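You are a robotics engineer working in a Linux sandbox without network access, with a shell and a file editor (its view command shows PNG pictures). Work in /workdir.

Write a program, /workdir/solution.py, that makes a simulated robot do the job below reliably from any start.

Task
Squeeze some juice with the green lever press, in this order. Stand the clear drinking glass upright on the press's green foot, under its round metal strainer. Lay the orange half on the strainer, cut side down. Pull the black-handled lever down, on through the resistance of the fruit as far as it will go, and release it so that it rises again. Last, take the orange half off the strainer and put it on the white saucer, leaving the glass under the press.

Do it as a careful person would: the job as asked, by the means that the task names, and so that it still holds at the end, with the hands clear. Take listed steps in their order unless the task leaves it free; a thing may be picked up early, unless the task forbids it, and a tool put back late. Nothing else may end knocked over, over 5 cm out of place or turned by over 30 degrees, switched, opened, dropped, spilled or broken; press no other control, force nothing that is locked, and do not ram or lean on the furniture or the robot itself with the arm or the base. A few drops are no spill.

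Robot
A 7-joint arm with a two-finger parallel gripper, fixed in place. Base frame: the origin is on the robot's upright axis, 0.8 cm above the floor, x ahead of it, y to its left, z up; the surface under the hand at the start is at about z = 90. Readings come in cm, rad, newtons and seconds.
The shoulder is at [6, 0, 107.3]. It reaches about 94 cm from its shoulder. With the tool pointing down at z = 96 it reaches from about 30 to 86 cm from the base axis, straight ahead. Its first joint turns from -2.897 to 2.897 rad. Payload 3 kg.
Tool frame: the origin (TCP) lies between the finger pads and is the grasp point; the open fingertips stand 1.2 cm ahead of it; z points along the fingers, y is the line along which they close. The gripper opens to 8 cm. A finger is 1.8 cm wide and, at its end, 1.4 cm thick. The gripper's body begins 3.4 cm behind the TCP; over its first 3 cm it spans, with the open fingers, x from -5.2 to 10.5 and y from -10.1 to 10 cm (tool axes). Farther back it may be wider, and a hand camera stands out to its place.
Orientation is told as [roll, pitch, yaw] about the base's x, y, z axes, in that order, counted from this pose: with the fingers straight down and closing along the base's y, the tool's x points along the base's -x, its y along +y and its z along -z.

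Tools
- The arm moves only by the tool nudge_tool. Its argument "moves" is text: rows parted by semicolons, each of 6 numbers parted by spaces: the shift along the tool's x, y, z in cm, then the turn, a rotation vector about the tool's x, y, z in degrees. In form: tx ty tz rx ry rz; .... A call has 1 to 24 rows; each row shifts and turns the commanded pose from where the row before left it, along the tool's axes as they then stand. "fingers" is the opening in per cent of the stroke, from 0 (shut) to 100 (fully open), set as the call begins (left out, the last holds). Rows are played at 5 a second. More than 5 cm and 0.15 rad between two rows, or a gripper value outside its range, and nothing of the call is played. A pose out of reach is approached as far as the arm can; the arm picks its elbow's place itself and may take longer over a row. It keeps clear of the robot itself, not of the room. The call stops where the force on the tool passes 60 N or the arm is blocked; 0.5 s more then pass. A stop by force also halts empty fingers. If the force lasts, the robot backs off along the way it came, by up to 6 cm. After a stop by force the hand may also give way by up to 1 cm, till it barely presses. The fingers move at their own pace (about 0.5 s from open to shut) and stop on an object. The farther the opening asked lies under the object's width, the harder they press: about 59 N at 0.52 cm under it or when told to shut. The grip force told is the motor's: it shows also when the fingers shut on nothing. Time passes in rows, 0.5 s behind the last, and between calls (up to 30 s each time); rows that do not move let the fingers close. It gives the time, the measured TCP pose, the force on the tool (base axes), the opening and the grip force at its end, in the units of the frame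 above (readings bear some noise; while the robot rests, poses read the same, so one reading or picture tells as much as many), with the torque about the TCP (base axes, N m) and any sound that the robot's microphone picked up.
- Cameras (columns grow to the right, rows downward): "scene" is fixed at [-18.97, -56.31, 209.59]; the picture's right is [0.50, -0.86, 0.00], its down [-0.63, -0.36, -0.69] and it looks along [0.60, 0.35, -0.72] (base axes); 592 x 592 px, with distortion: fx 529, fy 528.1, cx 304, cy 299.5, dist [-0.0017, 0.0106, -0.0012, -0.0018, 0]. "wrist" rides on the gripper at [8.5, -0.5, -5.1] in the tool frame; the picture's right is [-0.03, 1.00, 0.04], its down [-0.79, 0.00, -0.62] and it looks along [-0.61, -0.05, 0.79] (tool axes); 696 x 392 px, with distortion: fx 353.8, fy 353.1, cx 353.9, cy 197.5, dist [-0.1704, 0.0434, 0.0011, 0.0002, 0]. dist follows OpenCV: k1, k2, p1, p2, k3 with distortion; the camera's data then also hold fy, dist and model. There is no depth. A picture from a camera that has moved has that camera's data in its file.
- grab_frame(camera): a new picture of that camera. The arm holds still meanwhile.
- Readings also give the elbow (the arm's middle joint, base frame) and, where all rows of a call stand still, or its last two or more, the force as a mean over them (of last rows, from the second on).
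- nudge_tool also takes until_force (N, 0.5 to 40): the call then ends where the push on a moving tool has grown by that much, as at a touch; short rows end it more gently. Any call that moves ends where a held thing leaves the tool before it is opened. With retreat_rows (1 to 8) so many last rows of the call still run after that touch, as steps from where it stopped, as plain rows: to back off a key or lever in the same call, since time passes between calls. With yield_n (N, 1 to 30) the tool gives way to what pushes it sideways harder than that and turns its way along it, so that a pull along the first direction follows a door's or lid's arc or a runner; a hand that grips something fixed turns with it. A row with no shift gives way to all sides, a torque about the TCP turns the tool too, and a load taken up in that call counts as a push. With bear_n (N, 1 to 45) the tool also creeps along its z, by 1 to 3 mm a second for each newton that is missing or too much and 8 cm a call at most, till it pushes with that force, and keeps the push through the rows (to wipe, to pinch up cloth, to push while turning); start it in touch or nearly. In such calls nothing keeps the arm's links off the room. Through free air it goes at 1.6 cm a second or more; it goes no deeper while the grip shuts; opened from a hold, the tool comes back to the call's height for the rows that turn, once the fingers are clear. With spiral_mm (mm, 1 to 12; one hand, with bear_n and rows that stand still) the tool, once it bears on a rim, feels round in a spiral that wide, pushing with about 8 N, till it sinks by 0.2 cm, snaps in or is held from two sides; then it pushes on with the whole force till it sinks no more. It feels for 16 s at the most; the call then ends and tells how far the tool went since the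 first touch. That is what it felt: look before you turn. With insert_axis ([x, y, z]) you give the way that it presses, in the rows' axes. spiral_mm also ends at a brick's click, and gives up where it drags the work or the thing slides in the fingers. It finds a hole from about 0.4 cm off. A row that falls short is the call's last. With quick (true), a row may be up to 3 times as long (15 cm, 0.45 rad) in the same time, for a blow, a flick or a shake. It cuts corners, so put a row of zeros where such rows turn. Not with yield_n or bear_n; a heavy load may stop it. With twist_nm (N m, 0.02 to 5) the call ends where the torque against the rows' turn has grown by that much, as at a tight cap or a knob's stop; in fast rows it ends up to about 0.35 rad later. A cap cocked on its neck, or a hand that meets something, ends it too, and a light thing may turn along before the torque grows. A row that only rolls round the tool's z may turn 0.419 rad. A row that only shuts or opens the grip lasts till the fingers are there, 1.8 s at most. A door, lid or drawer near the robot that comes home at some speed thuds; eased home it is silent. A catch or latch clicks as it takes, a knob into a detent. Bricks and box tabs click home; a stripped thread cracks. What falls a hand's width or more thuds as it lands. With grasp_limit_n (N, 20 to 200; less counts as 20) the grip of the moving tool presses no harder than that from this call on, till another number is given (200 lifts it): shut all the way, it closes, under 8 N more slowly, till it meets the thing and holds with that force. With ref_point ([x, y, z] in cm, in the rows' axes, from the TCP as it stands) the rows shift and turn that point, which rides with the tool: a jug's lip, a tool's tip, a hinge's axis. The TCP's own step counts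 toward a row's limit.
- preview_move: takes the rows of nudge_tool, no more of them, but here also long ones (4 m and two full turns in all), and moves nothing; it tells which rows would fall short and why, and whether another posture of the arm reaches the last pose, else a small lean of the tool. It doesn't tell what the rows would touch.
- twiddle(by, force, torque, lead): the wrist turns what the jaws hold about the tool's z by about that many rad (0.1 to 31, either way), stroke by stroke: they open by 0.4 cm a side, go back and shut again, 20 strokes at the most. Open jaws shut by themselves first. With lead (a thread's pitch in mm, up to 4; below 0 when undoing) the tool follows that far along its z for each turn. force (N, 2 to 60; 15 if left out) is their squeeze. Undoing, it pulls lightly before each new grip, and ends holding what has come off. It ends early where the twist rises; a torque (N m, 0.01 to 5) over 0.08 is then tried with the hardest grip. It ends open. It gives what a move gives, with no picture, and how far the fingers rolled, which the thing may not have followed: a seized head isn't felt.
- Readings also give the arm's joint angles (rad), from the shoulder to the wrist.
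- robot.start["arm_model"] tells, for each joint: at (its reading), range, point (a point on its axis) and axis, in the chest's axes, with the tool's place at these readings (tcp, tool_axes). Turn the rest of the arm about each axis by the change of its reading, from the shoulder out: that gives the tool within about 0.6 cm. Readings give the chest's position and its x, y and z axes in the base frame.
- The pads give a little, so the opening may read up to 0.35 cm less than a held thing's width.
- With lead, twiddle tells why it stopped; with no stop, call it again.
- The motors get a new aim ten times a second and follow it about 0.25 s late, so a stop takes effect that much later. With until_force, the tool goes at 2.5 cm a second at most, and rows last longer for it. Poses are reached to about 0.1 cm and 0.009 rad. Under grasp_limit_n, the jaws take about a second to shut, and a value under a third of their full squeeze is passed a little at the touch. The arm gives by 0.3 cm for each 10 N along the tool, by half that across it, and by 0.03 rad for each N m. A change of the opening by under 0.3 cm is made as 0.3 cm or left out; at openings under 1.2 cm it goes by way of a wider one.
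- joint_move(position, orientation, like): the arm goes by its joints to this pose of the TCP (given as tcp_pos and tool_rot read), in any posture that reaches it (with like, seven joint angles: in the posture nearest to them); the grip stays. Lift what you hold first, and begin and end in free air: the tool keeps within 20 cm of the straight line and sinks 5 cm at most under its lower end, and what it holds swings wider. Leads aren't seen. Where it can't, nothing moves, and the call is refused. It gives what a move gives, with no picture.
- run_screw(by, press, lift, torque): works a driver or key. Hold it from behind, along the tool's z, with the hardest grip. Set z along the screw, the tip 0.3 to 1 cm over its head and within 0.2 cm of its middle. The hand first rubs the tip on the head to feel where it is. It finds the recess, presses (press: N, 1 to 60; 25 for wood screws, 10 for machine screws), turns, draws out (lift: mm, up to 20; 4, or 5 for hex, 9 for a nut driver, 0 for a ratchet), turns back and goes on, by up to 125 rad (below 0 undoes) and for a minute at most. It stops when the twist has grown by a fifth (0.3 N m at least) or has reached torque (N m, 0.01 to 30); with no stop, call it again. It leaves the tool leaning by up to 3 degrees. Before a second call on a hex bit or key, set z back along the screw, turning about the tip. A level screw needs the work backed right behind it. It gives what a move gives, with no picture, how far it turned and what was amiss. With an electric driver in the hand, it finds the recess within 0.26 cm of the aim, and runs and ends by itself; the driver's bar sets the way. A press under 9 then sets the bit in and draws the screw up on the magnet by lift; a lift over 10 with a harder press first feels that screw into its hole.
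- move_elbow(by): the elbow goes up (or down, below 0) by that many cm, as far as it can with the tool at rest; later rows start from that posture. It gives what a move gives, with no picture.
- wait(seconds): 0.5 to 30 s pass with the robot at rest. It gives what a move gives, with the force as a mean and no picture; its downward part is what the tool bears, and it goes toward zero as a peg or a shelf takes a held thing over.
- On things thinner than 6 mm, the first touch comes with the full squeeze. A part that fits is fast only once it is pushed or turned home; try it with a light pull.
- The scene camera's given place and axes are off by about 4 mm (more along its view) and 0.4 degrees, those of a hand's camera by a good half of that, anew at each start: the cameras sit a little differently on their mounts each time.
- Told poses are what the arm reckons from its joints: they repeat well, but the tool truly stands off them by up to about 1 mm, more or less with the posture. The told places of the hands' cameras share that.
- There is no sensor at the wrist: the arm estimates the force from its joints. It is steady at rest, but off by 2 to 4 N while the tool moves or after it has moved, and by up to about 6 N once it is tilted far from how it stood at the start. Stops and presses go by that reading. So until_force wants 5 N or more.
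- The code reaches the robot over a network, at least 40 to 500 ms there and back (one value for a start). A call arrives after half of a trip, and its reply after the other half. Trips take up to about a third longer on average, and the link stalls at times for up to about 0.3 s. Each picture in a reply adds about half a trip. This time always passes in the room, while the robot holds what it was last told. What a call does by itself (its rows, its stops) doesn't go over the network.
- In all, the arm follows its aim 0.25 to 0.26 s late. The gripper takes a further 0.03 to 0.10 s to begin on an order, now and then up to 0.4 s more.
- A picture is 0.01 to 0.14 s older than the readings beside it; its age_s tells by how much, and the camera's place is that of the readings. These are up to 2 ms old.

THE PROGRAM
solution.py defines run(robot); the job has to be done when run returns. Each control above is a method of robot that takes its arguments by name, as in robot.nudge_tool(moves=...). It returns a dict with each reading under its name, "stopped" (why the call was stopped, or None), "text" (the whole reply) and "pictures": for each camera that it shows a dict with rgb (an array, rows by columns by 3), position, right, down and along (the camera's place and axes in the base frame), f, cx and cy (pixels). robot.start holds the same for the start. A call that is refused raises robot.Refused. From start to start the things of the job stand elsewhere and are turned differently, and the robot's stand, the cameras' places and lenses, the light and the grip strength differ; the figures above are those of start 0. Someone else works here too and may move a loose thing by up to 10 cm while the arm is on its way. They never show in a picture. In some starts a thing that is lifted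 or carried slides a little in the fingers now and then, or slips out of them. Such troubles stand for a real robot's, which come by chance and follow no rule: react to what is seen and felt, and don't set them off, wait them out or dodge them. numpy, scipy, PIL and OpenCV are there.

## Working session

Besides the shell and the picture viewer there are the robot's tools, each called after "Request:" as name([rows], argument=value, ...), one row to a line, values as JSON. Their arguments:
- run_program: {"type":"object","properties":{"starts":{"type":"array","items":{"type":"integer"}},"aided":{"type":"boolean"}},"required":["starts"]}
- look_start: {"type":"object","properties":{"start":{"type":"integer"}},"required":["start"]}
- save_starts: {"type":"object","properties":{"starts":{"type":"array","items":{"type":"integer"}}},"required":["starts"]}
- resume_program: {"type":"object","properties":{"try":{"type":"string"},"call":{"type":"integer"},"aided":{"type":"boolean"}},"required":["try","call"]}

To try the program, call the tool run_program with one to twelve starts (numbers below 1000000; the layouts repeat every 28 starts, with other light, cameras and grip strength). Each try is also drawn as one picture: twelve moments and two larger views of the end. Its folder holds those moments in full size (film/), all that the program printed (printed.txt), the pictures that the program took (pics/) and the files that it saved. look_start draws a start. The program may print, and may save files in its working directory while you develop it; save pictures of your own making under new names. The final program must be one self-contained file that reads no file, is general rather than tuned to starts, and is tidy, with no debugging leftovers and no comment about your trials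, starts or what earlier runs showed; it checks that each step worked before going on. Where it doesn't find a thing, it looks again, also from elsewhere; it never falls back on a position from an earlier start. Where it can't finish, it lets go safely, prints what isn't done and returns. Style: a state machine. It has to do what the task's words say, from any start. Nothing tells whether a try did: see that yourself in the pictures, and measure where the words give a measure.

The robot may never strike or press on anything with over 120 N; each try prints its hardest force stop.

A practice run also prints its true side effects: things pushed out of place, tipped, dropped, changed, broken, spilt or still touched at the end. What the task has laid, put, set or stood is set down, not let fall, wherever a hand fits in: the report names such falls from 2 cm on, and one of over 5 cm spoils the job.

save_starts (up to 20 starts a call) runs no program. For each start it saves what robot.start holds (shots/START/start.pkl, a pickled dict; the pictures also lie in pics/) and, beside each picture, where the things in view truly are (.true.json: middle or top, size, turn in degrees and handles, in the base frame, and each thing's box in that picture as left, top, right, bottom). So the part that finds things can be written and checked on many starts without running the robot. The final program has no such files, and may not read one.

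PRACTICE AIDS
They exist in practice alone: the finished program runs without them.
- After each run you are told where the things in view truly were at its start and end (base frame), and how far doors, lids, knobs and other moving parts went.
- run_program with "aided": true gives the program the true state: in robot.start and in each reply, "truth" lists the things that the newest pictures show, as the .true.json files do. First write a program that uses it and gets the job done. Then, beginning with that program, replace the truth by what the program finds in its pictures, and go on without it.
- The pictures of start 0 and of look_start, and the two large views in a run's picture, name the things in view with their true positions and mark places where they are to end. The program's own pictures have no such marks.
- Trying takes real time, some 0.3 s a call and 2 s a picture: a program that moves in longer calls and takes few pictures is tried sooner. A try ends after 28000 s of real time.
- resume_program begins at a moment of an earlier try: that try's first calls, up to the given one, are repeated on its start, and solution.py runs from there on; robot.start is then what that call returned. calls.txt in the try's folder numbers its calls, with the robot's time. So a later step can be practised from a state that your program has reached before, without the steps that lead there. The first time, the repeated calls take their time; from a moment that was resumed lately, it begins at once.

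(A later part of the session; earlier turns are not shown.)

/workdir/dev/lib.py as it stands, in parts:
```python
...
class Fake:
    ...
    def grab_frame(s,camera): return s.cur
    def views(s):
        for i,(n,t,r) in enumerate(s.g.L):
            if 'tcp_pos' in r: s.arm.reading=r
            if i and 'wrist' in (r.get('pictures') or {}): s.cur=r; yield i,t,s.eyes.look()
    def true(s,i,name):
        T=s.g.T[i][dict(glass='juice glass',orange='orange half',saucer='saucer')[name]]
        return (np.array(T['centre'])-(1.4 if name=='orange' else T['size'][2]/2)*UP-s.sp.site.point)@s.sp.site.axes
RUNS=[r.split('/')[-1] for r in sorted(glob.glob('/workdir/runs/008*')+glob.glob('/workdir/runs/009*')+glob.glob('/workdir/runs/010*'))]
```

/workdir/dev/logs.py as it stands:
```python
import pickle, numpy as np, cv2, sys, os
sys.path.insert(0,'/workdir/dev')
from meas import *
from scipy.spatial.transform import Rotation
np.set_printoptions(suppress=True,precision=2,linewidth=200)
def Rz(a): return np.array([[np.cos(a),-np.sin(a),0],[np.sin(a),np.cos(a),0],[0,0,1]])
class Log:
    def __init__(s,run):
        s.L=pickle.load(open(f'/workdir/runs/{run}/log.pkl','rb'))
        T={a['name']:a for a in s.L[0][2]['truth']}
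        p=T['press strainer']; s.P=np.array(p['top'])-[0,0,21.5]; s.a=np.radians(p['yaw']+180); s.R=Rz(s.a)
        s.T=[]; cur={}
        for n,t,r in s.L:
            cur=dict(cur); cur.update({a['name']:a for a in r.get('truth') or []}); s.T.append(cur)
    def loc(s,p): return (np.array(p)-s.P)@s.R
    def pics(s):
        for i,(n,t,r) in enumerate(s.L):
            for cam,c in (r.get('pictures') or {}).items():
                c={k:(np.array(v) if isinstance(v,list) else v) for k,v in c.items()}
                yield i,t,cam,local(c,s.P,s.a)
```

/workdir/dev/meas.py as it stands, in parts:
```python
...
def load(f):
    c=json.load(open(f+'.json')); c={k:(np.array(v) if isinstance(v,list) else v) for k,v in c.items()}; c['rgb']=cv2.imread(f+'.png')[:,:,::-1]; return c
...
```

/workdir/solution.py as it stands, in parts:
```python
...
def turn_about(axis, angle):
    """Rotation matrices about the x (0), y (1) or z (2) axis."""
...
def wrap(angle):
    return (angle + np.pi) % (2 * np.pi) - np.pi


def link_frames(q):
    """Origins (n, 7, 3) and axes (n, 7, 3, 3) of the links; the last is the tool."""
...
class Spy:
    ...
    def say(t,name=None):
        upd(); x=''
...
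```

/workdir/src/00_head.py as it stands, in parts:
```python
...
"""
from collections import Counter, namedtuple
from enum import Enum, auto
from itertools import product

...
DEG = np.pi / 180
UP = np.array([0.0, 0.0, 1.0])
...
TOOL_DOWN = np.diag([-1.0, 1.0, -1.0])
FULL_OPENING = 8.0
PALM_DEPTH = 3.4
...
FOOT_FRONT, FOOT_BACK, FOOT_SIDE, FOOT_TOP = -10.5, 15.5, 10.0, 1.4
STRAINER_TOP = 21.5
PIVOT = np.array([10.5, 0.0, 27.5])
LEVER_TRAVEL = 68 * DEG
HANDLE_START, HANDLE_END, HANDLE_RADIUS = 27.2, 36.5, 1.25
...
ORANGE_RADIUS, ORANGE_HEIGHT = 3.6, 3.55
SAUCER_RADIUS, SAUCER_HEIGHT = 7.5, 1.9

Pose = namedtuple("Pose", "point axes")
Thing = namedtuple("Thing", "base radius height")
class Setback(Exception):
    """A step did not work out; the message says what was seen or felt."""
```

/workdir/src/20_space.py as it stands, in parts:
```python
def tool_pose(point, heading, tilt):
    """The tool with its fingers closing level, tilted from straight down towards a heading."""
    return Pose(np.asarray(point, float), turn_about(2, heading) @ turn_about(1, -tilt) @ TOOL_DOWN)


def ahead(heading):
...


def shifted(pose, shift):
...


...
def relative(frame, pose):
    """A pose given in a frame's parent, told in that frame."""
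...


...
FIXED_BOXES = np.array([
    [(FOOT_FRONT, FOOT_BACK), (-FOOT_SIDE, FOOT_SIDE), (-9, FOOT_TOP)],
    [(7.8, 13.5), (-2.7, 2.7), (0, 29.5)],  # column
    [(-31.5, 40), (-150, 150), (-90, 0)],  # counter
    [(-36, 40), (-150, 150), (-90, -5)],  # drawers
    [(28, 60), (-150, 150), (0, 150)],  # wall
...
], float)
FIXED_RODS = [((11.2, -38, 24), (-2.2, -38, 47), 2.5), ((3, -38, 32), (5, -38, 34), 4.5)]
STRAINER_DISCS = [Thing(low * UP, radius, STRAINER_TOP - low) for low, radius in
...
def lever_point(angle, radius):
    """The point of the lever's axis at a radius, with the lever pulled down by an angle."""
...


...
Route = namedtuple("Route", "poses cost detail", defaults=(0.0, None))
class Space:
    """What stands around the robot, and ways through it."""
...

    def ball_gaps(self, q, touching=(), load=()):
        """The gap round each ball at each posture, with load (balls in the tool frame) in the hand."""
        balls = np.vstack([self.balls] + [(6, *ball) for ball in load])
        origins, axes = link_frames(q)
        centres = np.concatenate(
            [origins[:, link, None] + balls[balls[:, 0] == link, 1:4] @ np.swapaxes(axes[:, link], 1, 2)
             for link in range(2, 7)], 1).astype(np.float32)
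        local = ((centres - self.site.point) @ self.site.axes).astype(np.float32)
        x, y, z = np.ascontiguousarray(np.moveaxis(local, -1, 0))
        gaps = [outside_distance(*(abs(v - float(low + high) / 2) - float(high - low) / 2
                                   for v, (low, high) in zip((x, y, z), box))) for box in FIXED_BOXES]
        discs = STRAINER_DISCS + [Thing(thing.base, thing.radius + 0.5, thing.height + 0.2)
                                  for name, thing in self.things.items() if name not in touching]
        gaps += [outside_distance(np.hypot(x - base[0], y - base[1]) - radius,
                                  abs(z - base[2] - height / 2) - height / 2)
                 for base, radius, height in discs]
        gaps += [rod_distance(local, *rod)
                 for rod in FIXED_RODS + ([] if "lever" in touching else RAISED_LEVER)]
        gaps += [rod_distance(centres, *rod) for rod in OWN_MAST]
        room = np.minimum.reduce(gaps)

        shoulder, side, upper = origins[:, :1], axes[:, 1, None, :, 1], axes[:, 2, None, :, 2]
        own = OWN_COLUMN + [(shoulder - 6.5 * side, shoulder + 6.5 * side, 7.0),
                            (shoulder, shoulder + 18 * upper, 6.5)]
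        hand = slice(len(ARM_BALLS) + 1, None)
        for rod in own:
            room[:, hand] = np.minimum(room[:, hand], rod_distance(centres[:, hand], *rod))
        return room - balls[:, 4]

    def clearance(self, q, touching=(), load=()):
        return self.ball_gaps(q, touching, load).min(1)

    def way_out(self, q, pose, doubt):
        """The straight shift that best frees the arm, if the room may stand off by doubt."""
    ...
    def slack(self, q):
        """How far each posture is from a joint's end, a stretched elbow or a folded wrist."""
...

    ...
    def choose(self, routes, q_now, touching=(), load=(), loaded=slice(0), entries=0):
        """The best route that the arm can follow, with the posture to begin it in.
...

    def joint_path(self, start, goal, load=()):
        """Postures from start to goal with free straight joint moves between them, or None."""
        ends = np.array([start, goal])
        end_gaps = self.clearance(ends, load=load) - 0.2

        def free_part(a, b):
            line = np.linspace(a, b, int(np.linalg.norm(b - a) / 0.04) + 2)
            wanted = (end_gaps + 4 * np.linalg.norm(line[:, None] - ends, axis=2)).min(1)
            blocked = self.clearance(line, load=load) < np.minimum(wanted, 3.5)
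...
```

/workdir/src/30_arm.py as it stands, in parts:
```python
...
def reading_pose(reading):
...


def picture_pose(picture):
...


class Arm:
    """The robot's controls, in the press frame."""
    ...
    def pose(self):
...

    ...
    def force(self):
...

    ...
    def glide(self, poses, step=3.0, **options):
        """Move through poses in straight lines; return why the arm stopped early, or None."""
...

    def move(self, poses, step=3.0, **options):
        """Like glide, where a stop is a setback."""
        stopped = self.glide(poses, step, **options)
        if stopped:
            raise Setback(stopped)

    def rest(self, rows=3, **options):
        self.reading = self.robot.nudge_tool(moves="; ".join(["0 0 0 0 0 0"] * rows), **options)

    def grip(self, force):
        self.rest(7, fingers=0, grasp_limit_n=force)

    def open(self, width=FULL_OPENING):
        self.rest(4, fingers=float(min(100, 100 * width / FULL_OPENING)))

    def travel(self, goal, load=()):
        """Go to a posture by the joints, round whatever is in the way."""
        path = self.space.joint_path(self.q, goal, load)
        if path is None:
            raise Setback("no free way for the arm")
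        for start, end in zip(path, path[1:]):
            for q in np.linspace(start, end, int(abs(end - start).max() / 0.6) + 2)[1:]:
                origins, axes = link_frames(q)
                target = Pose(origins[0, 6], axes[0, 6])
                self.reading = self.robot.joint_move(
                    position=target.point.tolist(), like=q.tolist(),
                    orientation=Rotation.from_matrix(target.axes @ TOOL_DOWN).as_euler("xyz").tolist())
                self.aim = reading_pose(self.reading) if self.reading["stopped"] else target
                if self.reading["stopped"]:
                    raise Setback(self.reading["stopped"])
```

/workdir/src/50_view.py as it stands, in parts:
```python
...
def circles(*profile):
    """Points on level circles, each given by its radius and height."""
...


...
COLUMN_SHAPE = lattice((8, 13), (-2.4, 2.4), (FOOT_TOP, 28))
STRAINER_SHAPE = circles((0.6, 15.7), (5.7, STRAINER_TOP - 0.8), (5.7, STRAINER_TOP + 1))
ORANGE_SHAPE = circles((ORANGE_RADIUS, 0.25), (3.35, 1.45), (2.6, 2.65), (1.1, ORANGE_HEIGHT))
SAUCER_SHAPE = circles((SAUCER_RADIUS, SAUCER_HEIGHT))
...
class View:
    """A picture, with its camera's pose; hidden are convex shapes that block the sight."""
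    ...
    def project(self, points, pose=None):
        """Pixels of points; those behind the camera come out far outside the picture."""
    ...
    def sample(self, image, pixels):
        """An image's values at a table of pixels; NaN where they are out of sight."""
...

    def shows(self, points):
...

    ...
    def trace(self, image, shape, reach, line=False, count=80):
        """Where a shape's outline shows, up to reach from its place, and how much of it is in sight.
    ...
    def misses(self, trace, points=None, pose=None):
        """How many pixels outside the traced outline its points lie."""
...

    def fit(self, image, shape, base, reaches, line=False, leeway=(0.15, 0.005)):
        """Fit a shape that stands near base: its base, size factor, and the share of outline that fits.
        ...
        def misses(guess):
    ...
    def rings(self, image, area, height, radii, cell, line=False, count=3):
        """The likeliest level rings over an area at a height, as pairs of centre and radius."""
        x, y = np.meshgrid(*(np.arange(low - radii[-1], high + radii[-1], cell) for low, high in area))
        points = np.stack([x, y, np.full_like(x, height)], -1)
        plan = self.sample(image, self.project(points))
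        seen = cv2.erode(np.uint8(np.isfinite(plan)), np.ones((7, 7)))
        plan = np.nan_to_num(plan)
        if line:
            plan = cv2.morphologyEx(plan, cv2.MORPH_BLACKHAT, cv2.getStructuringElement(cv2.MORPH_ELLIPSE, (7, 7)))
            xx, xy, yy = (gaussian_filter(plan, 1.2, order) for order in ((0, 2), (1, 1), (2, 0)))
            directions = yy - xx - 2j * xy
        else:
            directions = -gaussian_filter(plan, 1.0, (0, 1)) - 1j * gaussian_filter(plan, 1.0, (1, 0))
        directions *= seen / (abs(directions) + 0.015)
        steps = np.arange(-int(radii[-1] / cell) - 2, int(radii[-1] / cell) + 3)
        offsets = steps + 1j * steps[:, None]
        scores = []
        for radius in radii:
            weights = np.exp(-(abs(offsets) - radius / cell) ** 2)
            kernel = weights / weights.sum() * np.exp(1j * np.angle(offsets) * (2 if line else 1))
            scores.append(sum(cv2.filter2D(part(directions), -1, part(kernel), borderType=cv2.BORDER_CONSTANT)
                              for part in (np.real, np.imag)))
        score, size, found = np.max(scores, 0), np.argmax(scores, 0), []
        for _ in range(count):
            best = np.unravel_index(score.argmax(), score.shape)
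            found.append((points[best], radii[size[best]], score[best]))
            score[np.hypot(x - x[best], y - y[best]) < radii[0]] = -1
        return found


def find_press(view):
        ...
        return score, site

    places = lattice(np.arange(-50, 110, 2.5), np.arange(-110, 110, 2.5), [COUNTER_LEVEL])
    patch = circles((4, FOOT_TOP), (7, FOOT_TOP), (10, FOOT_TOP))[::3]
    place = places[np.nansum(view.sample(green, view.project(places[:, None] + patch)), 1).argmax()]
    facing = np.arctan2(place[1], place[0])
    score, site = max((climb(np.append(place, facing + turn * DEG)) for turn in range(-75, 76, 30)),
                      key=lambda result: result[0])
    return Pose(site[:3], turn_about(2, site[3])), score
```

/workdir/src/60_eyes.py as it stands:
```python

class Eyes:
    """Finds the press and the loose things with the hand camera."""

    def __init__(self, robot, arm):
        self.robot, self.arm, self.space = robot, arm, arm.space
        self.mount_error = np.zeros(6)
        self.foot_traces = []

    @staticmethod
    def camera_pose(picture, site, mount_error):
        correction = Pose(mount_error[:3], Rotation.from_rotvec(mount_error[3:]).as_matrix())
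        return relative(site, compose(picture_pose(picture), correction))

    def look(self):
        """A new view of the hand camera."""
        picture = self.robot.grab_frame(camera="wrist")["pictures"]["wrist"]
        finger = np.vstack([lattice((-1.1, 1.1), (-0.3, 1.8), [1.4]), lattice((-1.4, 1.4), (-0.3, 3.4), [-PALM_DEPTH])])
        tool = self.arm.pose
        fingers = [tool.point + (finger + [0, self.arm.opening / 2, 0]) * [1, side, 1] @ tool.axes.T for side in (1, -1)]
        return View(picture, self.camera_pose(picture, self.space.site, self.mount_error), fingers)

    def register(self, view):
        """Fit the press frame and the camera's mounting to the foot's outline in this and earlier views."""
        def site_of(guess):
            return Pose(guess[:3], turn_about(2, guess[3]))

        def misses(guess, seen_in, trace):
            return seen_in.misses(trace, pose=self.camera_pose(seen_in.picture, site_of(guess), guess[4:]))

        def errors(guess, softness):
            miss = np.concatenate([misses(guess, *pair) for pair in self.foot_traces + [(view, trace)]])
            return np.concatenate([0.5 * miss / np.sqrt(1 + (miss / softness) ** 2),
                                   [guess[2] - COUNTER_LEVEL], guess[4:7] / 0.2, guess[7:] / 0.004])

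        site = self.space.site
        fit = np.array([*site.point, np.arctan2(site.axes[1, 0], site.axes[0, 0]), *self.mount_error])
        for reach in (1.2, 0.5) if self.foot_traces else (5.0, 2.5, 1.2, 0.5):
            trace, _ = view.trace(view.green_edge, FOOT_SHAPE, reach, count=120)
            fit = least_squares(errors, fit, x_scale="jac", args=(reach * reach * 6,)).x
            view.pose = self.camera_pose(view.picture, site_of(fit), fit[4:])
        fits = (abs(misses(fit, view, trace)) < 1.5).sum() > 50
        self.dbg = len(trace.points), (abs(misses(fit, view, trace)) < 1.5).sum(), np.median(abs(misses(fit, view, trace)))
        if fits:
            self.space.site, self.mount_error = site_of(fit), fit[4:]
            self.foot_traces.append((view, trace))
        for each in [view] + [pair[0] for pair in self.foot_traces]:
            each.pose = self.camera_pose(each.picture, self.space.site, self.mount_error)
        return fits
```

```bash
cd /workdir && cat > /tmp/d.py <<'EOF'
import sys; sys.path.insert(0,'/workdir/dev')
from lib import *
from collections import defaultdict
AREA=((-31,24),(-55,34)); D=[]
for run in RUNS:
    f=Fake(run)
    for i,t,v in f.views():
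        if t in('survey','staged'): f.eyes.register(v)
    for i,t,v in f.views():
        if t in('handle','lever','side','placed'): continue
        for name in('glass','orange','saucer'):
            b=f.true(i,name)
            if abs(b[2])>23: continue
            t0=time.time()
            if name=='glass':
                S=f.g.T[i]['juice glass']['size']; r,H=S[0]/2-0.12,S[2]; shape=circles((r,H))
                if v.pose.point[2]<b[2]+H+2: continue
                R=v.rings(v.brightness,AREA,b[2]+H,[r],0.1,True); F=[v.fit(v.brightness,shape,c-H*UP,(0.5,0.25),True) for c,_,_ in R]
            elif name=='orange':
                shape=ORANGE_SHAPE; R=v.rings(v.redness,AREA,b[2]+1.2,[3.7],0.4); F=[v.fit(v.redness,shape,c-1.2*UP,(1.5,0.4)) for c,_,_ in R]
            else:
                shape=SAUCER_SHAPE; R=v.rings(v.paleness,AREA,1.9,[7.5],0.25); F=[v.fit(v.paleness,shape,c-1.9*UP,(0.8,0.4)) for c,_,_ in R]
            d=v.pose.point-b-shape.mean(0); el=np.degrees(np.arcsin(d[2]/np.linalg.norm(d)))
            D.append(dict(run=run,i=i,t=t,name=name,vis=v.shows(b+shape).mean(),el=el,dist=np.linalg.norm(d),c=[(x[0]-b,x[1],x[2],r[2],x[0]) for x,r in zip(F,R)],dt=time.time()-t0))
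pickle.dump(D,open('/tmp/D.pkl','wb'))
EOF
cat > /tmp/e.py <<'EOF'
import pickle,numpy as np
np.set_printoptions(suppress=True,precision=2,linewidth=200)
D=pickle.load(open('/tmp/D.pkl','rb'))
for name in('glass','orange','saucer'):
    E=[];FP=[];low=[]
    for d in D:
        if d['name']!=name: continue
        good=[c for c in d['c'] if np.linalg.norm(c[0])<1]; FP+=[(round(float(c[2]),2),round(float(c[3]),2),d['run'],d['i'],d['t'],c[4].round(0)) for c in d['c'] if np.linalg.norm(c[0])>=1]
        g=max(good,key=lambda c:c[2]) if good else None
        if d['vis']>0.9 and d['el']>25:
            if g is not None: E.append([*g[0],g[1],g[2],g[3]])
            if g is None or g[2]<0.7: low.append(f"{d['run']} {d['i']} {d['t']} el {d['el']:.0f} d {d['dist']:.0f} {np.array(g[2:4]) if g else None}")
    print(name,len(E),np.mean([d['dt'] for d in D if d['name']==name])); print(np.percentile(E,[0,5,50,95,100],axis=0)); print('LOW',len(low),low[:14]); print('FP',*sorted(FP,key=lambda x:-x[0])[:7],sep='\n  ')
EOF
python3 /tmp/d.py && python3 /tmp/e.py
```

```text
glass 86 0.15084780420575822
[[-0.14 -0.27 -0.34  0.99  0.33  0.16]
 [-0.12 -0.18 -0.27  0.99  0.65  0.2 ]
 [ 0.09  0.04 -0.16  0.99  0.94  0.48]
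 [ 0.26  0.21 -0.01  1.    1.    0.72]
 [ 0.44  0.29  0.18  1.    1.    0.77]]
LOW 6 ['009_start0 12 take glass el 33 d 16 [0.69 0.3 ]', '009_start15 62 loaded el 40 d 30 [0.33 0.24]', '009_start6 66 loaded el 55 d 23 [0.63 0.27]', '009_start8 64 loaded el 54 d 22 [0.62 0.33]', '010_start2 25 take glass el 32 d 17 [0.51 0.2 ]', '010_start6 65 loaded el 55 d 23 [0.63 0.26]']
FP
  (1.0, 0.15, '008_start22', 4, 'survey', array([ -6., -31.,  -1.]))
  (1.0, 0.51, '009_start11', 3, 'survey', array([ -6., -30.,  -0.]))
  (1.0, 0.6, '009_start11', 6, 'survey', array([ -7., -35.,  -0.]))
  (1.0, 0.51, '010_start11', 3, 'survey', array([ -6., -30.,  -0.]))
  (1.0, 0.6, '010_start11', 6, 'survey', array([ -7., -35.,  -0.]))
  (0.99, 0.25, '010_start2', 4, 'survey', array([ -7., -29.,   0.]))
  (0.97, 0.24, '009_start2', 3, 'survey', array([ -7., -29.,   0.]))
orange 76 0.07330397075536299
[[-0.28 -0.31 -0.11  1.    0.41  0.41]
 [-0.23 -0.25  0.06  1.    0.8   0.6 ]
 [-0.08 -0.05  0.13  1.    0.9   0.77]
 [ 0.15  0.21  0.36  1.01  0.98  0.85]
 [ 0.23  0.26  0.48  1.01  1.    0.88]]
LOW 1 ['009_start6 140 take orange el 26 d 15 [0.41 0.52]']
FP
  (0.93, 0.46, '009_start3', 16, 'take glass', array([-20.,  21.,  -0.]))
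  (0.88, 0.66, '009_start3', 16, 'take glass', array([-21.,  21.,  -0.]))
  (0.88, 0.5, '009_start3', 16, 'take glass', array([-21.,  21.,  -0.]))
  (0.85, 0.49, '009_start1', 16, 'take glass', array([-22.,  22.,  -0.]))
  (0.74, 0.62, '010_start6', 170, 'done', array([ 3., -2.,  0.]))
  (0.72, 0.45, '009_start6', 53, 'take orange', array([-3.,  3.,  0.]))
  (0.69, 0.66, '010_start6', 170, 'done', array([ 3., -2.,  0.]))
saucer 50 0.08529138565063477
[[-0.37 -0.65 -0.52  1.    0.51  0.42]
 [-0.3  -0.46 -0.4   1.    0.56  0.44]
 [-0.14 -0.09 -0.1   1.    1.    0.79]
 [ 0.09  0.24  0.09  1.    1.    0.92]
 [ 0.16  0.35  0.19  1.01  1.    0.93]]
LOW 13 ['009_start11 61 loaded el 41 d 42 [0.65 0.5 ]', '009_start12 14 take glass el 40 d 39 [0.65 0.51]', '009_start12 16 take glass el 31 d 34 [0.54 0.44]', '009_start2 61 loaded el 37 d 46 None', '009_start5 62 loaded el 36 d 47 [0.51 0.49]', '009_start6 14 take glass el 29 d 35 [0.61 0.44]', '009_start6 140 take orange el 34 d 14 [0.52 0.42]', '010_start2 73 loaded el 37 d 46 None', '010_start2 75 loaded el 34 d 54 [0.62 0.64]', '010_start2 165 take orange el 34 d 54 [0.69 0.66]', '010_start2 167 take orange el 37 d 46 None', '010_start2 169 take orange el 37 d 42 None', '010_start6 13 take glass el 29 d 35 [0.59 0.44]']
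FP
  (1.0, 0.65, '009_start18', 49, 'take orange', array([-2., 22.,  0.]))
  (0.97, 0.85, '009_start1', 14, 'take glass', array([ 2., 15., -0.]))
  (0.96, 0.54, '008_start22', 47, 'take orange', array([-3., 23.,  0.]))
  (0.96, 0.87, '009_start1', 12, 'take glass', array([ 2., 16.,  0.]))
  (0.96, 0.88, '009_start11', 13, 'take glass', array([ 5., 18.,  0.]))
  (0.95, 0.88, '010_start11', 13, 'take glass', array([ 5., 18.,  0.]))
  (0.94, 0.57, '009_start18', 51, 'take orange', array([-3., 22.,  0.]))
```

```bash
cd /workdir && cp -r src src_old && python3 - <<'EOF'
s=open('src/00_head.py').read()
s=s.replace("from collections import Counter, namedtuple","from collections import namedtuple")
s=s.replace("from itertools import product","from itertools import combinations, product")
s=s.replace("SAUCER_RADIUS, SAUCER_HEIGHT = 7.5, 1.9","SAUCER_RADIUS, SAUCER_HEIGHT, SAUCER_FLOOR = 7.5, 1.9, 0.4\nGLASS_TAPER, RIM_LINE_INSET = 0.82, 0.16")
s=s.replace("STRAINER_TOP = 21.5","STRAINER_TOP, STRAINER_RADIUS = 21.5, 5.7")
open('src/00_head.py','w').write(s)

s=open('src/20_space.py').read()
s=s.replace('''    def ball_gaps(self, q, touching=(), load=()):
        """The gap round each ball at each posture, with load (balls in the tool frame) in the hand."""''','''    def ground(self, point):
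        """The height of the surface that would bear a thing at a point, or None where there is none."""
        x, y, z = point
        if z > STRAINER_TOP - 1:
            return STRAINER_TOP if np.hypot(x, y) < STRAINER_RADIUS else None
        if FOOT_FRONT - 1.3 < x < FOOT_BACK + 1.3 and abs(y) < FOOT_SIDE + 1.3:
            return FOOT_TOP
        if ((FIXED_BOXES[..., 0] < [x, y, 1]) & (FIXED_BOXES[..., 1] > [x, y, 1])).all(1).any():
            return None
        return 0.0

    def ball_gaps(self, q, touching=(), load=(), boxes=FIXED_BOXES):
        """The gap round each ball at each posture, with load (balls in the tool frame) in the hand."""''')
s=s.replace("zip((x, y, z), box))) for box in FIXED_BOXES]","zip((x, y, z), box))) for box in boxes]")
s=s.replace('''    def clearance(self, q, touching=(), load=()):
        return self.ball_gaps(q, touching, load).min(1)''','''    def clearance(self, q, touching=(), load=(), boxes=FIXED_BOXES):
        return self.ball_gaps(q, touching, load, boxes).min(1)''')
s=s.replace('''FIXED_RODS =''','''# Joint moves also keep out of the layer in which loose things may stand.
TRAVEL_BOXES = np.vstack([FIXED_BOXES, [[(-31.5, 40), (-150, 150), (0, 10)]]])
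FIXED_RODS =''')
a=s.index('    def joint_path')
s=s[:a]+'''    def joint_path(self, start, goal):
        """A short chain of postures from start to goal with free straight joint moves, or None."""
        ends = np.array([start, goal])
        end_gaps = self.clearance(ends, boxes=TRAVEL_BOXES) - 0.3

        def free(q):
            wanted = (end_gaps + 3 * np.linalg.norm(q[:, None] - ends, axis=2)).min(1)
            return self.clearance(q, boxes=TRAVEL_BOXES) > np.minimum(wanted, 3.5)

        for spread in (0.4, 0.8, 1.2):
            parts = np.clip(self.random.uniform(-0.2, 1.2, (300, 1)), 0, 1)
            nodes = start + parts * (goal - start) + self.random.normal(0, np.linspace(0.05, spread, 300), (7, 300)).T
            nodes = np.vstack([ends, nodes[free(nodes) & (self.slack(nodes) > 0.15)]])
            lengths = np.linalg.norm(nodes[:, None] - nodes, axis=2)
            tested = np.zeros(lengths.shape, bool)
            for _ in range(250):
                onward = dijkstra(lengths ** 1.1, indices=1, return_predecessors=True)[1]
                if onward[0] < 0:
                    break
                chain = [0]
                while chain[-1] != 1:
                    chain.append(onward[chain[-1]])
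                for a, b in zip(chain, chain[1:]):
                    if not tested[a, b]:
                        tested[a, b] = True
                        if not free(np.linspace(nodes[a], nodes[b], int(lengths[a, b] / 0.05) + 2)).all():
                            lengths[a, b] = lengths[b, a] = np.inf
                if np.isfinite(lengths[chain[:-1], chain[1:]]).all():
                    return nodes[chain]
        return None
'''
open('src/20_space.py','w').write(s)

s=open('src/30_arm.py').read()
a=s.index('    def move(self')
s=s[:a]+'''    def move(self, poses, step=3.0, **options):
        """Like glide, where a stop is a setback."""
        stopped = self.glide(poses, step, **options)
        if stopped:
            raise Setback(stopped)

    def creep(self, poses):
        """Move slowly where things are near; meeting one is a setback."""
        self.move(poses, 1.5, until_force=11)

    def touch(self, pose):
        """Move very slowly towards a pose till something is met; tell whether it was."""
        self.rest()
        stopped = self.glide([pose], 0.25, until_force=6)
        return bool(stopped) and "force" in stopped

    def rest(self, rows=3, **options):
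        self.reading = self.robot.nudge_tool(moves="; ".join(["0 0 0 0 0 0"] * rows), **options)
        if self.reading["stopped"]:
            self.aim = reading_pose(self.reading)

    def grip(self, force):
        self.rest(7, fingers=0, grasp_limit_n=force)

    def open(self, width=FULL_OPENING):
        self.rest(4, fingers=100 * width / FULL_OPENING, grasp_limit_n=200)

    def travel(self, goal):
        """Go to a posture by the joints, round whatever is in the way."""
        if abs(goal - self.q).max() < 0.03:
            return
        path = self.space.joint_path(self.q, goal)
        if path is None:
            raise Setback("no free way for the arm")
        for start, end in zip(path, path[1:]):
            stops = np.linspace(start, end, int(abs(end - start).max() / 0.6) + 2)
            for last, q in zip(stops, stops[1:]):
                origins, axes = link_frames(np.linspace(last, q, 5)[1:])
                way = [Pose(*frame) for frame in zip(origins[:, 6], axes[:, 6])]
                try:
                    self.reading = self.robot.joint_move(
                        position=way[-1].point.tolist(), like=q.tolist(),
                        orientation=Rotation.from_matrix(way[-1].axes @ TOOL_DOWN).as_euler("xyz").tolist())
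                except self.robot.Refused:
                    self.move([relative(self.space.site, pose) for pose in way])
                self.aim = reading_pose(self.reading) if self.reading["stopped"] else way[-1]
                if self.reading["stopped"]:
                    raise Setback(self.reading["stopped"])
'''
open('src/30_arm.py','w').write(s)

s=open('src/50_view.py').read()
s=s.replace("(5.7, STRAINER_TOP - 0.8), (5.7, STRAINER_TOP + 1)","(STRAINER_RADIUS, STRAINER_TOP - 0.8), (STRAINER_RADIUS, STRAINER_TOP + 1)")
s=s.replace("found.append((points[best], radii[size[best]], score[best]))","found.append((points[best], radii[size[best]]))")
s=s.replace("    return Pose(site[:3], turn_about(2, site[3])), score","    return Pose(site[:3], turn_about(2, site[3])) if score > 0.55 else None")
open('src/50_view.py','w').write(s)

s=open('src/60_eyes.py').read()
s=s.replace('''class Eyes:''','''COUNTER_AREA = ((-31, 24), (-55, 34))
STRAINER_AREA = ((-4, 4), (-4, 4))

# How a thing shows: in which image, its shape, and the level ring that it is searched by.
Model = namedtuple("Model", "image shape ring_radius ring_height cell line reaches")


class Eyes:''')
s=s.replace('''        self.foot_traces = []
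''','''        self.foot_traces = []
        self.sizes = {"orange": (ORANGE_RADIUS, ORANGE_HEIGHT), "saucer": (SAUCER_RADIUS, SAUCER_HEIGHT)}
        self.models = {"orange": Model("redness", ORANGE_SHAPE, 3.7, 1.2, 0.4, False, (1.5, 0.4)),
                       "saucer": Model("paleness", SAUCER_SHAPE, SAUCER_RADIUS, SAUCER_HEIGHT, 0.25, False, (0.8, 0.4))}
''')
s=s.replace('''    def look(self):
        """A new view of the hand camera."""''','''    def look(self, hidden=()):
        """A new view of the hand camera, with shapes besides the fingers that block it."""''')
s=s.replace("self.mount_error), fingers)","self.mount_error), [*fingers, *hidden])")
s=s.replace("        self.dbg = len(trace.points), (abs(misses(fit, view, trace)) < 1.5).sum(), np.median(abs(misses(fit, view, trace)))\n","")
s+='''
    def measure_glass(self, views):
        """Get the glass's size from pairs of views whose sight lines to a dark ring meet."""
        level, sights, sizes = 10.0, [], []
        for view in views:
            for centre, radius in view.rings(view.brightness, COUNTER_AREA, level, np.arange(2.7, 4.1, 0.1), 0.1, True):
                centre, factor, share = view.fit(view.brightness, circles((radius, 0)), centre, (0.4, 0.25), True, (0.01, 0.1))
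                if share > 0.6:
                    sights.append((view.pose.point, centre - view.pose.point, radius * factor))
        for pair in combinations(sights, 2):
            eyes, rays, radii = (np.array(column) for column in zip(*pair))
            reach = np.linalg.lstsq(rays.T * [1, -1], eyes[1] - eyes[0], rcond=None)[0]
            centres, radii = eyes + reach[:, None] * rays, reach * radii
            if (np.linalg.norm(centres[0] - centres[1]) < 0.4 and np.ptp(radii) < 0.12
                    and np.linalg.norm(eyes[0] - eyes[1]) > 8 and 8.5 < centres[0, 2] < 11.5):
                sizes.append((radii.mean(), centres[:, 2].mean()))
        if sizes:
            radius, height = np.median(sizes, 0)
            self.sizes["glass"] = radius + RIM_LINE_INSET, height
            self.models["glass"] = Model("brightness", circles((radius, height)), radius, height, 0.1, True, (0.5, 0.25))

    def sightings(self, name, view):
        """Places where a view shows a thing, each with the share of its outline that fits there."""
        model, eye = self.models[name], view.pose.point
        image, lift = getattr(view, model.image), model.ring_height * UP
        guesses = [self.space.things[name].base + lift] if name in self.space.things else []
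        for area, level in [(COUNTER_AREA, FOOT_TOP / 2)] + [(STRAINER_AREA, STRAINER_TOP)] * (name == "orange"):
            if eye[2] > level + model.ring_height + 4:
                guesses += [centre for centre, _ in view.rings(
                    image, area, level + model.ring_height, model.ring_radius * np.array([0.94, 0.98, 1.02, 1.06]),
                    model.cell, model.line)]
        for centre in guesses:
            ground, ray = self.space.ground(centre), centre - eye
            if ground is not None and -ray[2] > 0.38 * np.linalg.norm(ray):
                base = eye + ray * (ground + lift[2] - eye[2]) / ray[2] - lift
                base, _, share = view.fit(image, model.shape, base, model.reaches, model.line)
                glass = self.space.things.get("glass")
                is_juice = name == "orange" and glass and np.linalg.norm(base - glass.base) < 6
                if share > 0.55 and not is_juice:
                    yield share, np.append(base[:2], ground)

    def find(self, name, *views):
        """Note where views show a thing best, the later ones counting more; tell whether any does."""
        found = [(share + 0.03 * order, base) for order, view in enumerate(views)
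                 for share, base in (self.sightings(name, view) if name in self.models else ())]
        if found:
            self.space.things[name] = Thing(max(found, key=lambda pair: pair[0])[1], *self.sizes[name])
        return bool(found)

    def sees_glass_walls(self):
        """Whether both sides of the glass show where they should, in a view from beside it."""
        view, glass = self.look(), self.space.things["glass"]
        ray = glass.base - view.pose.point
        heights = np.linspace(0.3, 0.9, 24)[:, None, None] * glass.height
        radii = glass.radius * np.interp(heights, (0, glass.height), (GLASS_TAPER, 1)) + np.arange(-0.5, 0.51, 0.02)[:, None]
        shares = []
        for side in (1, -1):
            spoke = ahead(np.arctan2(-ray[1], -ray[0]) + side * np.arccos(glass.radius / np.hypot(*ray[:2])))
            band = view.sample(view.brightness, view.project(glass.base + radii * spoke + heights * UP))
            slopes = abs(gaussian_filter1d(band, 1.5, order=1))
            shares.append(np.nan_to_num(gaussian_filter1d(slopes, 2) / 0.012).clip(0, 1).mean(0).max())
        self.dbg = shares
        return min(shares) > 0.55

    def sees_juice(self, view):
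        bottom = self.space.things["glass"].base + circles((1.5, 1.5))
        return (view.sample(view.redness, view.project(bottom)[None]) > 0.15).mean() > 0.4
'''
open('src/60_eyes.py','w').write(s)
EOF
cat > src/40_routes.py <<'EOF'


# ---------------------------------------------------------------- ways to take and put things

Grip = namedtuple("Grip", "tilt height setback")
Hook = namedtuple("Hook", "top_roll facing")

ORANGE_GRIP = Grip(23 * DEG, 2.1, 0.0)
HOOK_RADIUS, HOOK_DEPTH = HANDLE_END - 1.8, 2.0

# How far in front of the spout the glass is set down to change the grip, and in the end.
STAGING_DISTANCE, FINAL_DISTANCE = 6.6, 0.6

# Stations of the tool before it grips: so far back and up from the grip, maybe at another tilt.
ABOVE_GLASS = ((7, 15, 10 * DEG), (1.5, 7.5, 10 * DEG), (3, 4.5), (3.5, 1), (0, 0))
SLANT_TO_GLASS = ((11, 15, 22 * DEG), (5.5, 9.5, 22 * DEG), (4.5, 4.5), (3.5, 1), (0, 0))
BESIDE_GLASS = ((17, 18, 18 * DEG), (12, 13, 22 * DEG), (9, 5), (4.5, 0.7), (0, 0))
FAR_BESIDE_GLASS = ((21, 21, 18 * DEG), (17, 16, 22 * DEG), (14, 3), (4.5, 0.3), (0, 0))
ABOVE_COUNTER = ((8, 13), (3.5, 6.5), (0.5, 2.8), (0, 0))
ABOVE_STRAINER = ((12, 9.5), (3.5, 6.5), (0.5, 2.8), (0, 0))

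# Where the hand looks over the counter from: x, y, z, heading and tilt in degrees.
SURVEY_STATIONS = ((-22, 2, 38, 0, -15), (-13, 16, 31, -30, 5), (-21, -25, 37, 10, -15), (-13, -16, 29, 45, 8))
SPARE_STATIONS = ((-10, -18, 33, 0, -8), (-24, -36, 35, 0, -18), (-25, -12, 33, 0, -20), (-23, 16, 33, 0, -18),
                  (-6, 18, 33, 0, -5))


def grip_pose(grip, base, heading, back=0.0, up=0.0, tilt=None):
    """The tool that grips a thing standing at base, or stands back and up from there."""
    point = base - (grip.setback + back) * ahead(heading) + (grip.height + up) * UP
    return tool_pose(point, heading, grip.tilt if tilt is None else tilt)


def approach(grip, base, heading, stations):
    return [grip_pose(grip, base, heading, *station) for station in stations]


def heading_of(pose):
    return np.arctan2(-pose.axes[0, 1], pose.axes[1, 1])


def headings(limit):
    return np.arange(-limit, limit + 1, 10) * DEG


def before_spout(distance, heading):
    return FOOT_TOP * UP - distance * ahead(heading)


def load_balls(grip, thing):
    """Balls in the tool frame that cover a gripped thing."""
    tool = grip_pose(grip, np.zeros(3), 0.0)
    centres = [(thing.radius - 1.0) * ahead(angle) + height * UP
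               for angle in np.arange(8) * 45 * DEG for height in np.arange(1.0, thing.height - 1, 3.6)]
    return [(*((centre - tool.point) @ tool.axes), 1.0) for centre in centres]


def glass_grip(glass, tilt):
    """The deepest grip across the glass that leaves its rim clear of the palm."""
    setback = np.sin(tilt) * np.clip(glass.radius - 2.55, 0.7, 1.15)
    depth = (PALM_DEPTH - 0.4 - (glass.radius - setback) * np.sin(tilt)) / np.cos(tilt)
    return Grip(tilt, glass.height - np.clip(depth, 1.0, 2.5), setback)


def flat_glass_grip(glass, camera_ball):
    """The flattest grip, to fit under the strainer, that keeps the hand camera off the ground."""
    x, _, z, radius = camera_ball
    for tilt in np.arange(64, 44, -1) * DEG:
        grip = glass_grip(glass, tilt)
        if grip.height - x * np.sin(tilt) - z * np.cos(tilt) - radius > 1.1:
            break
    return grip


def slide(grip, start, heading):
    """Poses that lift the glass just off the foot and take it under the spout."""
    return [shifted(start, 0.6 * UP), grip_pose(grip, before_spout(FINAL_DISTANCE, heading), heading, up=0.6)]


def detours(start, end, heights=(0,)):
    """Pairs of poses to pass between two poses, straight or swinging out to the front, with a cost."""
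    first, last = heading_of(start), heading_of(end)
    for height, front in product(heights, (None, -12, -19, -26)):
        pair = []
        for pose, part in ((start, 0.2), (end, 0.8)):
            point = start.point + part * (end.point - start.point) if front is None else pose.point.copy()
            point[2] = max(point[2], pose.point[2]) + height
            if front is not None:
                point[0] = front
            turn = first + part * wrap(last - first) - heading_of(pose)
            pair.append(Pose(point, turn_about(2, turn) @ pose.axes))
        yield pair, 0.5 * height


def hook_pose(hook, angle, back=0.0):
    """The tool with the handle between its palm and its pads, at an angle of the lever.

    The hand rolls round the handle on the way: a finger draws it from the side at the top, and the
    palm bears on it from above at the bottom, so the pull never depends on friction.
    """
    outward = lever_point(angle, 1.0) - PIVOT
    side = np.array([0.0, 1.0, 0.0])
    roll = hook.top_roll * np.clip(1 - angle / (54 * DEG), 0, 1)
    x, z = hook.facing * outward, np.cos(roll) * np.cross(outward, side) + np.sin(roll) * side
    return Pose(lever_point(angle, HOOK_RADIUS) + (HOOK_DEPTH - back) * z, np.column_stack([x, np.cross(z, x), z]))


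def lever_angle(pose):
    """The angle of the lever whose handle lies against the palm of the tool at a pose."""
    arm = pose.point - (PALM_DEPTH - HANDLE_RADIUS) * pose.axes[:, 2] - PIVOT
    return LEVER_TRAVEL - np.arctan2(arm[2], -arm[0])
EOF
cat > src/70_job.py <<'EOF'


# ---------------------------------------------------------------- the job

class State(Enum):
    FIND_PRESS = auto()
    SURVEY = auto()
    TAKE_GLASS = auto()
    STAGE_GLASS = auto()
    SLIDE_GLASS = auto()
    INSPECT = auto()
    TAKE_ORANGE = auto()
    LOAD_ORANGE = auto()
    HOOK_LEVER = auto()
    PULL_LEVER = auto()
    RELEASE_LEVER = auto()
    SERVE_ORANGE = auto()
    RECOVER = auto()
    DONE = auto()
    GIVEN_UP = auto()


MOST_SETBACKS = 10
SQUEEZE_FORCE = 57.0

Hold = namedtuple("Hold", "name grip way")


class Job:
    """The state machine: each state has a method of its name, which returns the next state."""

    def __init__(self, robot):
        start = robot.start
        self.robot = robot
        self.space = Space(start["arm_model"]["range"],
                           relative(reading_pose(start), picture_pose(start["pictures"]["wrist"])))
        self.things = self.space.things
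        self.arm = Arm(robot, self.space)
        self.eyes = Eyes(robot, self.arm)
        self.hold = self.hook = None
        self.pulled = self.squeezed = self.walls_doubted = False
        self.setbacks = 0

    def run(self):
        state = State.FIND_PRESS
        while state not in (State.DONE, State.GIVEN_UP):
            try:
                state = getattr(self, state.name.lower())()
            except (Setback, self.robot.Refused) as setback:
                print(f"{state.name}: {setback}")
                self.setbacks += 1
                state = State.RECOVER if self.setbacks < MOST_SETBACKS + 3 else State.GIVEN_UP
        if state is State.DONE:
            print("Done: the juice is in the glass under the press, and the orange half is on the saucer.")
        else:
            print("Not done: " + ("; ".join(text for _, text in self.open_steps()) or "the last check") + ".")

    # ------------------------------------------------------------ what is left to do

    def stands_at(self, name, place, tolerance):
        return name in self.things and np.linalg.norm(self.things[name].base - place) < tolerance

    def open_steps(self):
        """The steps that remain by what was last seen, in order: their first states and their words."""
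        if not self.stands_at("glass", FOOT_TOP * UP, 1.6):
            yield State.TAKE_GLASS, "standing the glass under the strainer"
        if not self.squeezed:
            if not self.stands_at("orange", STRAINER_TOP * UP, 1.1):
                yield State.TAKE_ORANGE, "laying the orange half on the strainer"
            yield State.HOOK_LEVER, "squeezing it with the lever"
        if not (self.squeezed and "saucer" in self.things and self.stands_at("orange", self.things["saucer"].base, 2.5)):
            yield State.TAKE_ORANGE, "putting the orange half on the saucer"

    def next_step(self):
        return next((state for state, _ in self.open_steps()), State.DONE)

    # ------------------------------------------------------------ moves that the states share

    def enter(self, routes, touching=()):
        """Bring the empty hand to the first pose of the best of some routes; that route, or None."""
        route, q = self.space.choose(routes, self.arm.q, touching, entries=8)
        if route:
            self.arm.travel(q)
            self.arm.move(route.poses[:1])
        return route

    def plan(self, routes, touching=(), loaded=slice(0)):
        """The best of some routes that lead on from where the hand is, or None."""
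        load = load_balls(self.hold.grip, self.things[self.hold.name]) if self.hold else ()
        whole = [route._replace(poses=[self.arm.pose] + route.poses) for route in routes]
        route, _ = self.space.choose(whole, self.arm.q, touching, load, loaded)
        return route and route._replace(poses=route.poses[1:])

    def close_in(self, name, stations):
        """Look at a thing from each station in turn; how far off it stands, or None if it has moved."""
        planned = self.things[name].base
        for order, pose in enumerate(stations):
            self.go([pose])
            before = self.things[name].base
            if not self.eyes.find(name, self.look()):
                self.go(stations[:1])
                if order and self.eyes.find(name, self.look()):
                    return None
                raise Setback(f"the {name} is not to be seen where it was")
            if not self.stands_at(name, before, 0.6 if order else 1.2):
                self.go(stations[:1])
                return None
        return self.things[name].base - planned

    def look(self):
        if self.hold:
            return self.eyes.look([self.arm.pose.point - ORANGE_GRIP.height * UP + 1.15 * (ORANGE_SHAPE - 0.5 * UP)])
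        return self.eyes.look()

    def go(self, poses, step=2.5):
        """Move through free air, and make sure that what is held is still there."""
        self.arm.move(poses, step)
        if self.hold:
            self.hold.way.extend(poses)
            if not self.holding():
                raise Setback(f"the {self.hold.name} has left the fingers")

    def holding(self):
        return 4.8 < self.arm.opening < 7.9 and self.arm.reading["gripper_force"] > 5

    def grasp(self, name, grip, force):
        self.arm.grip(force)
        if not self.holding():
            raise Setback(f"the fingers shut to {self.arm.opening} cm, which is no grip on the {name}")
        self.hold = Hold(name, grip, [self.arm.pose])

    def set_down(self, pose):
        """Lower what is held till it stands, with the tool at about a pose, and let go of it."""
        name, grip, _ = self.hold
        for _ in range(2):
            met = self.arm.touch(shifted(pose, -0.9 * UP))
            if self.arm.pose.point[2] < pose.point[2] + 0.4:
                break
        if not (met and self.holding()):
            raise Setback(f"the {name} was not felt to come down on anything")
        if name == "orange":
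            self.arm.open(2 * ORANGE_RADIUS + 0.2)
            self.arm.move([shifted(self.arm.pose, 0.5 * UP)])
        self.arm.open()
        self.hold = None
        base = pose.point + grip.setback * ahead(heading_of(pose)) - grip.height * UP
        self.things[name] = self.things[name]._replace(base=base)

    def withdraw(self):
        """Take the open hand back and up from what is between its fingers."""
        pose = self.arm.pose
        back = -ahead(heading_of(pose))
        ways = ((0.5, 4), (7, 13)), ((4.5, 1), (9, 10)), ((4.5, 0.5), (10, 6)), ((9, 0.3), (16, 4))
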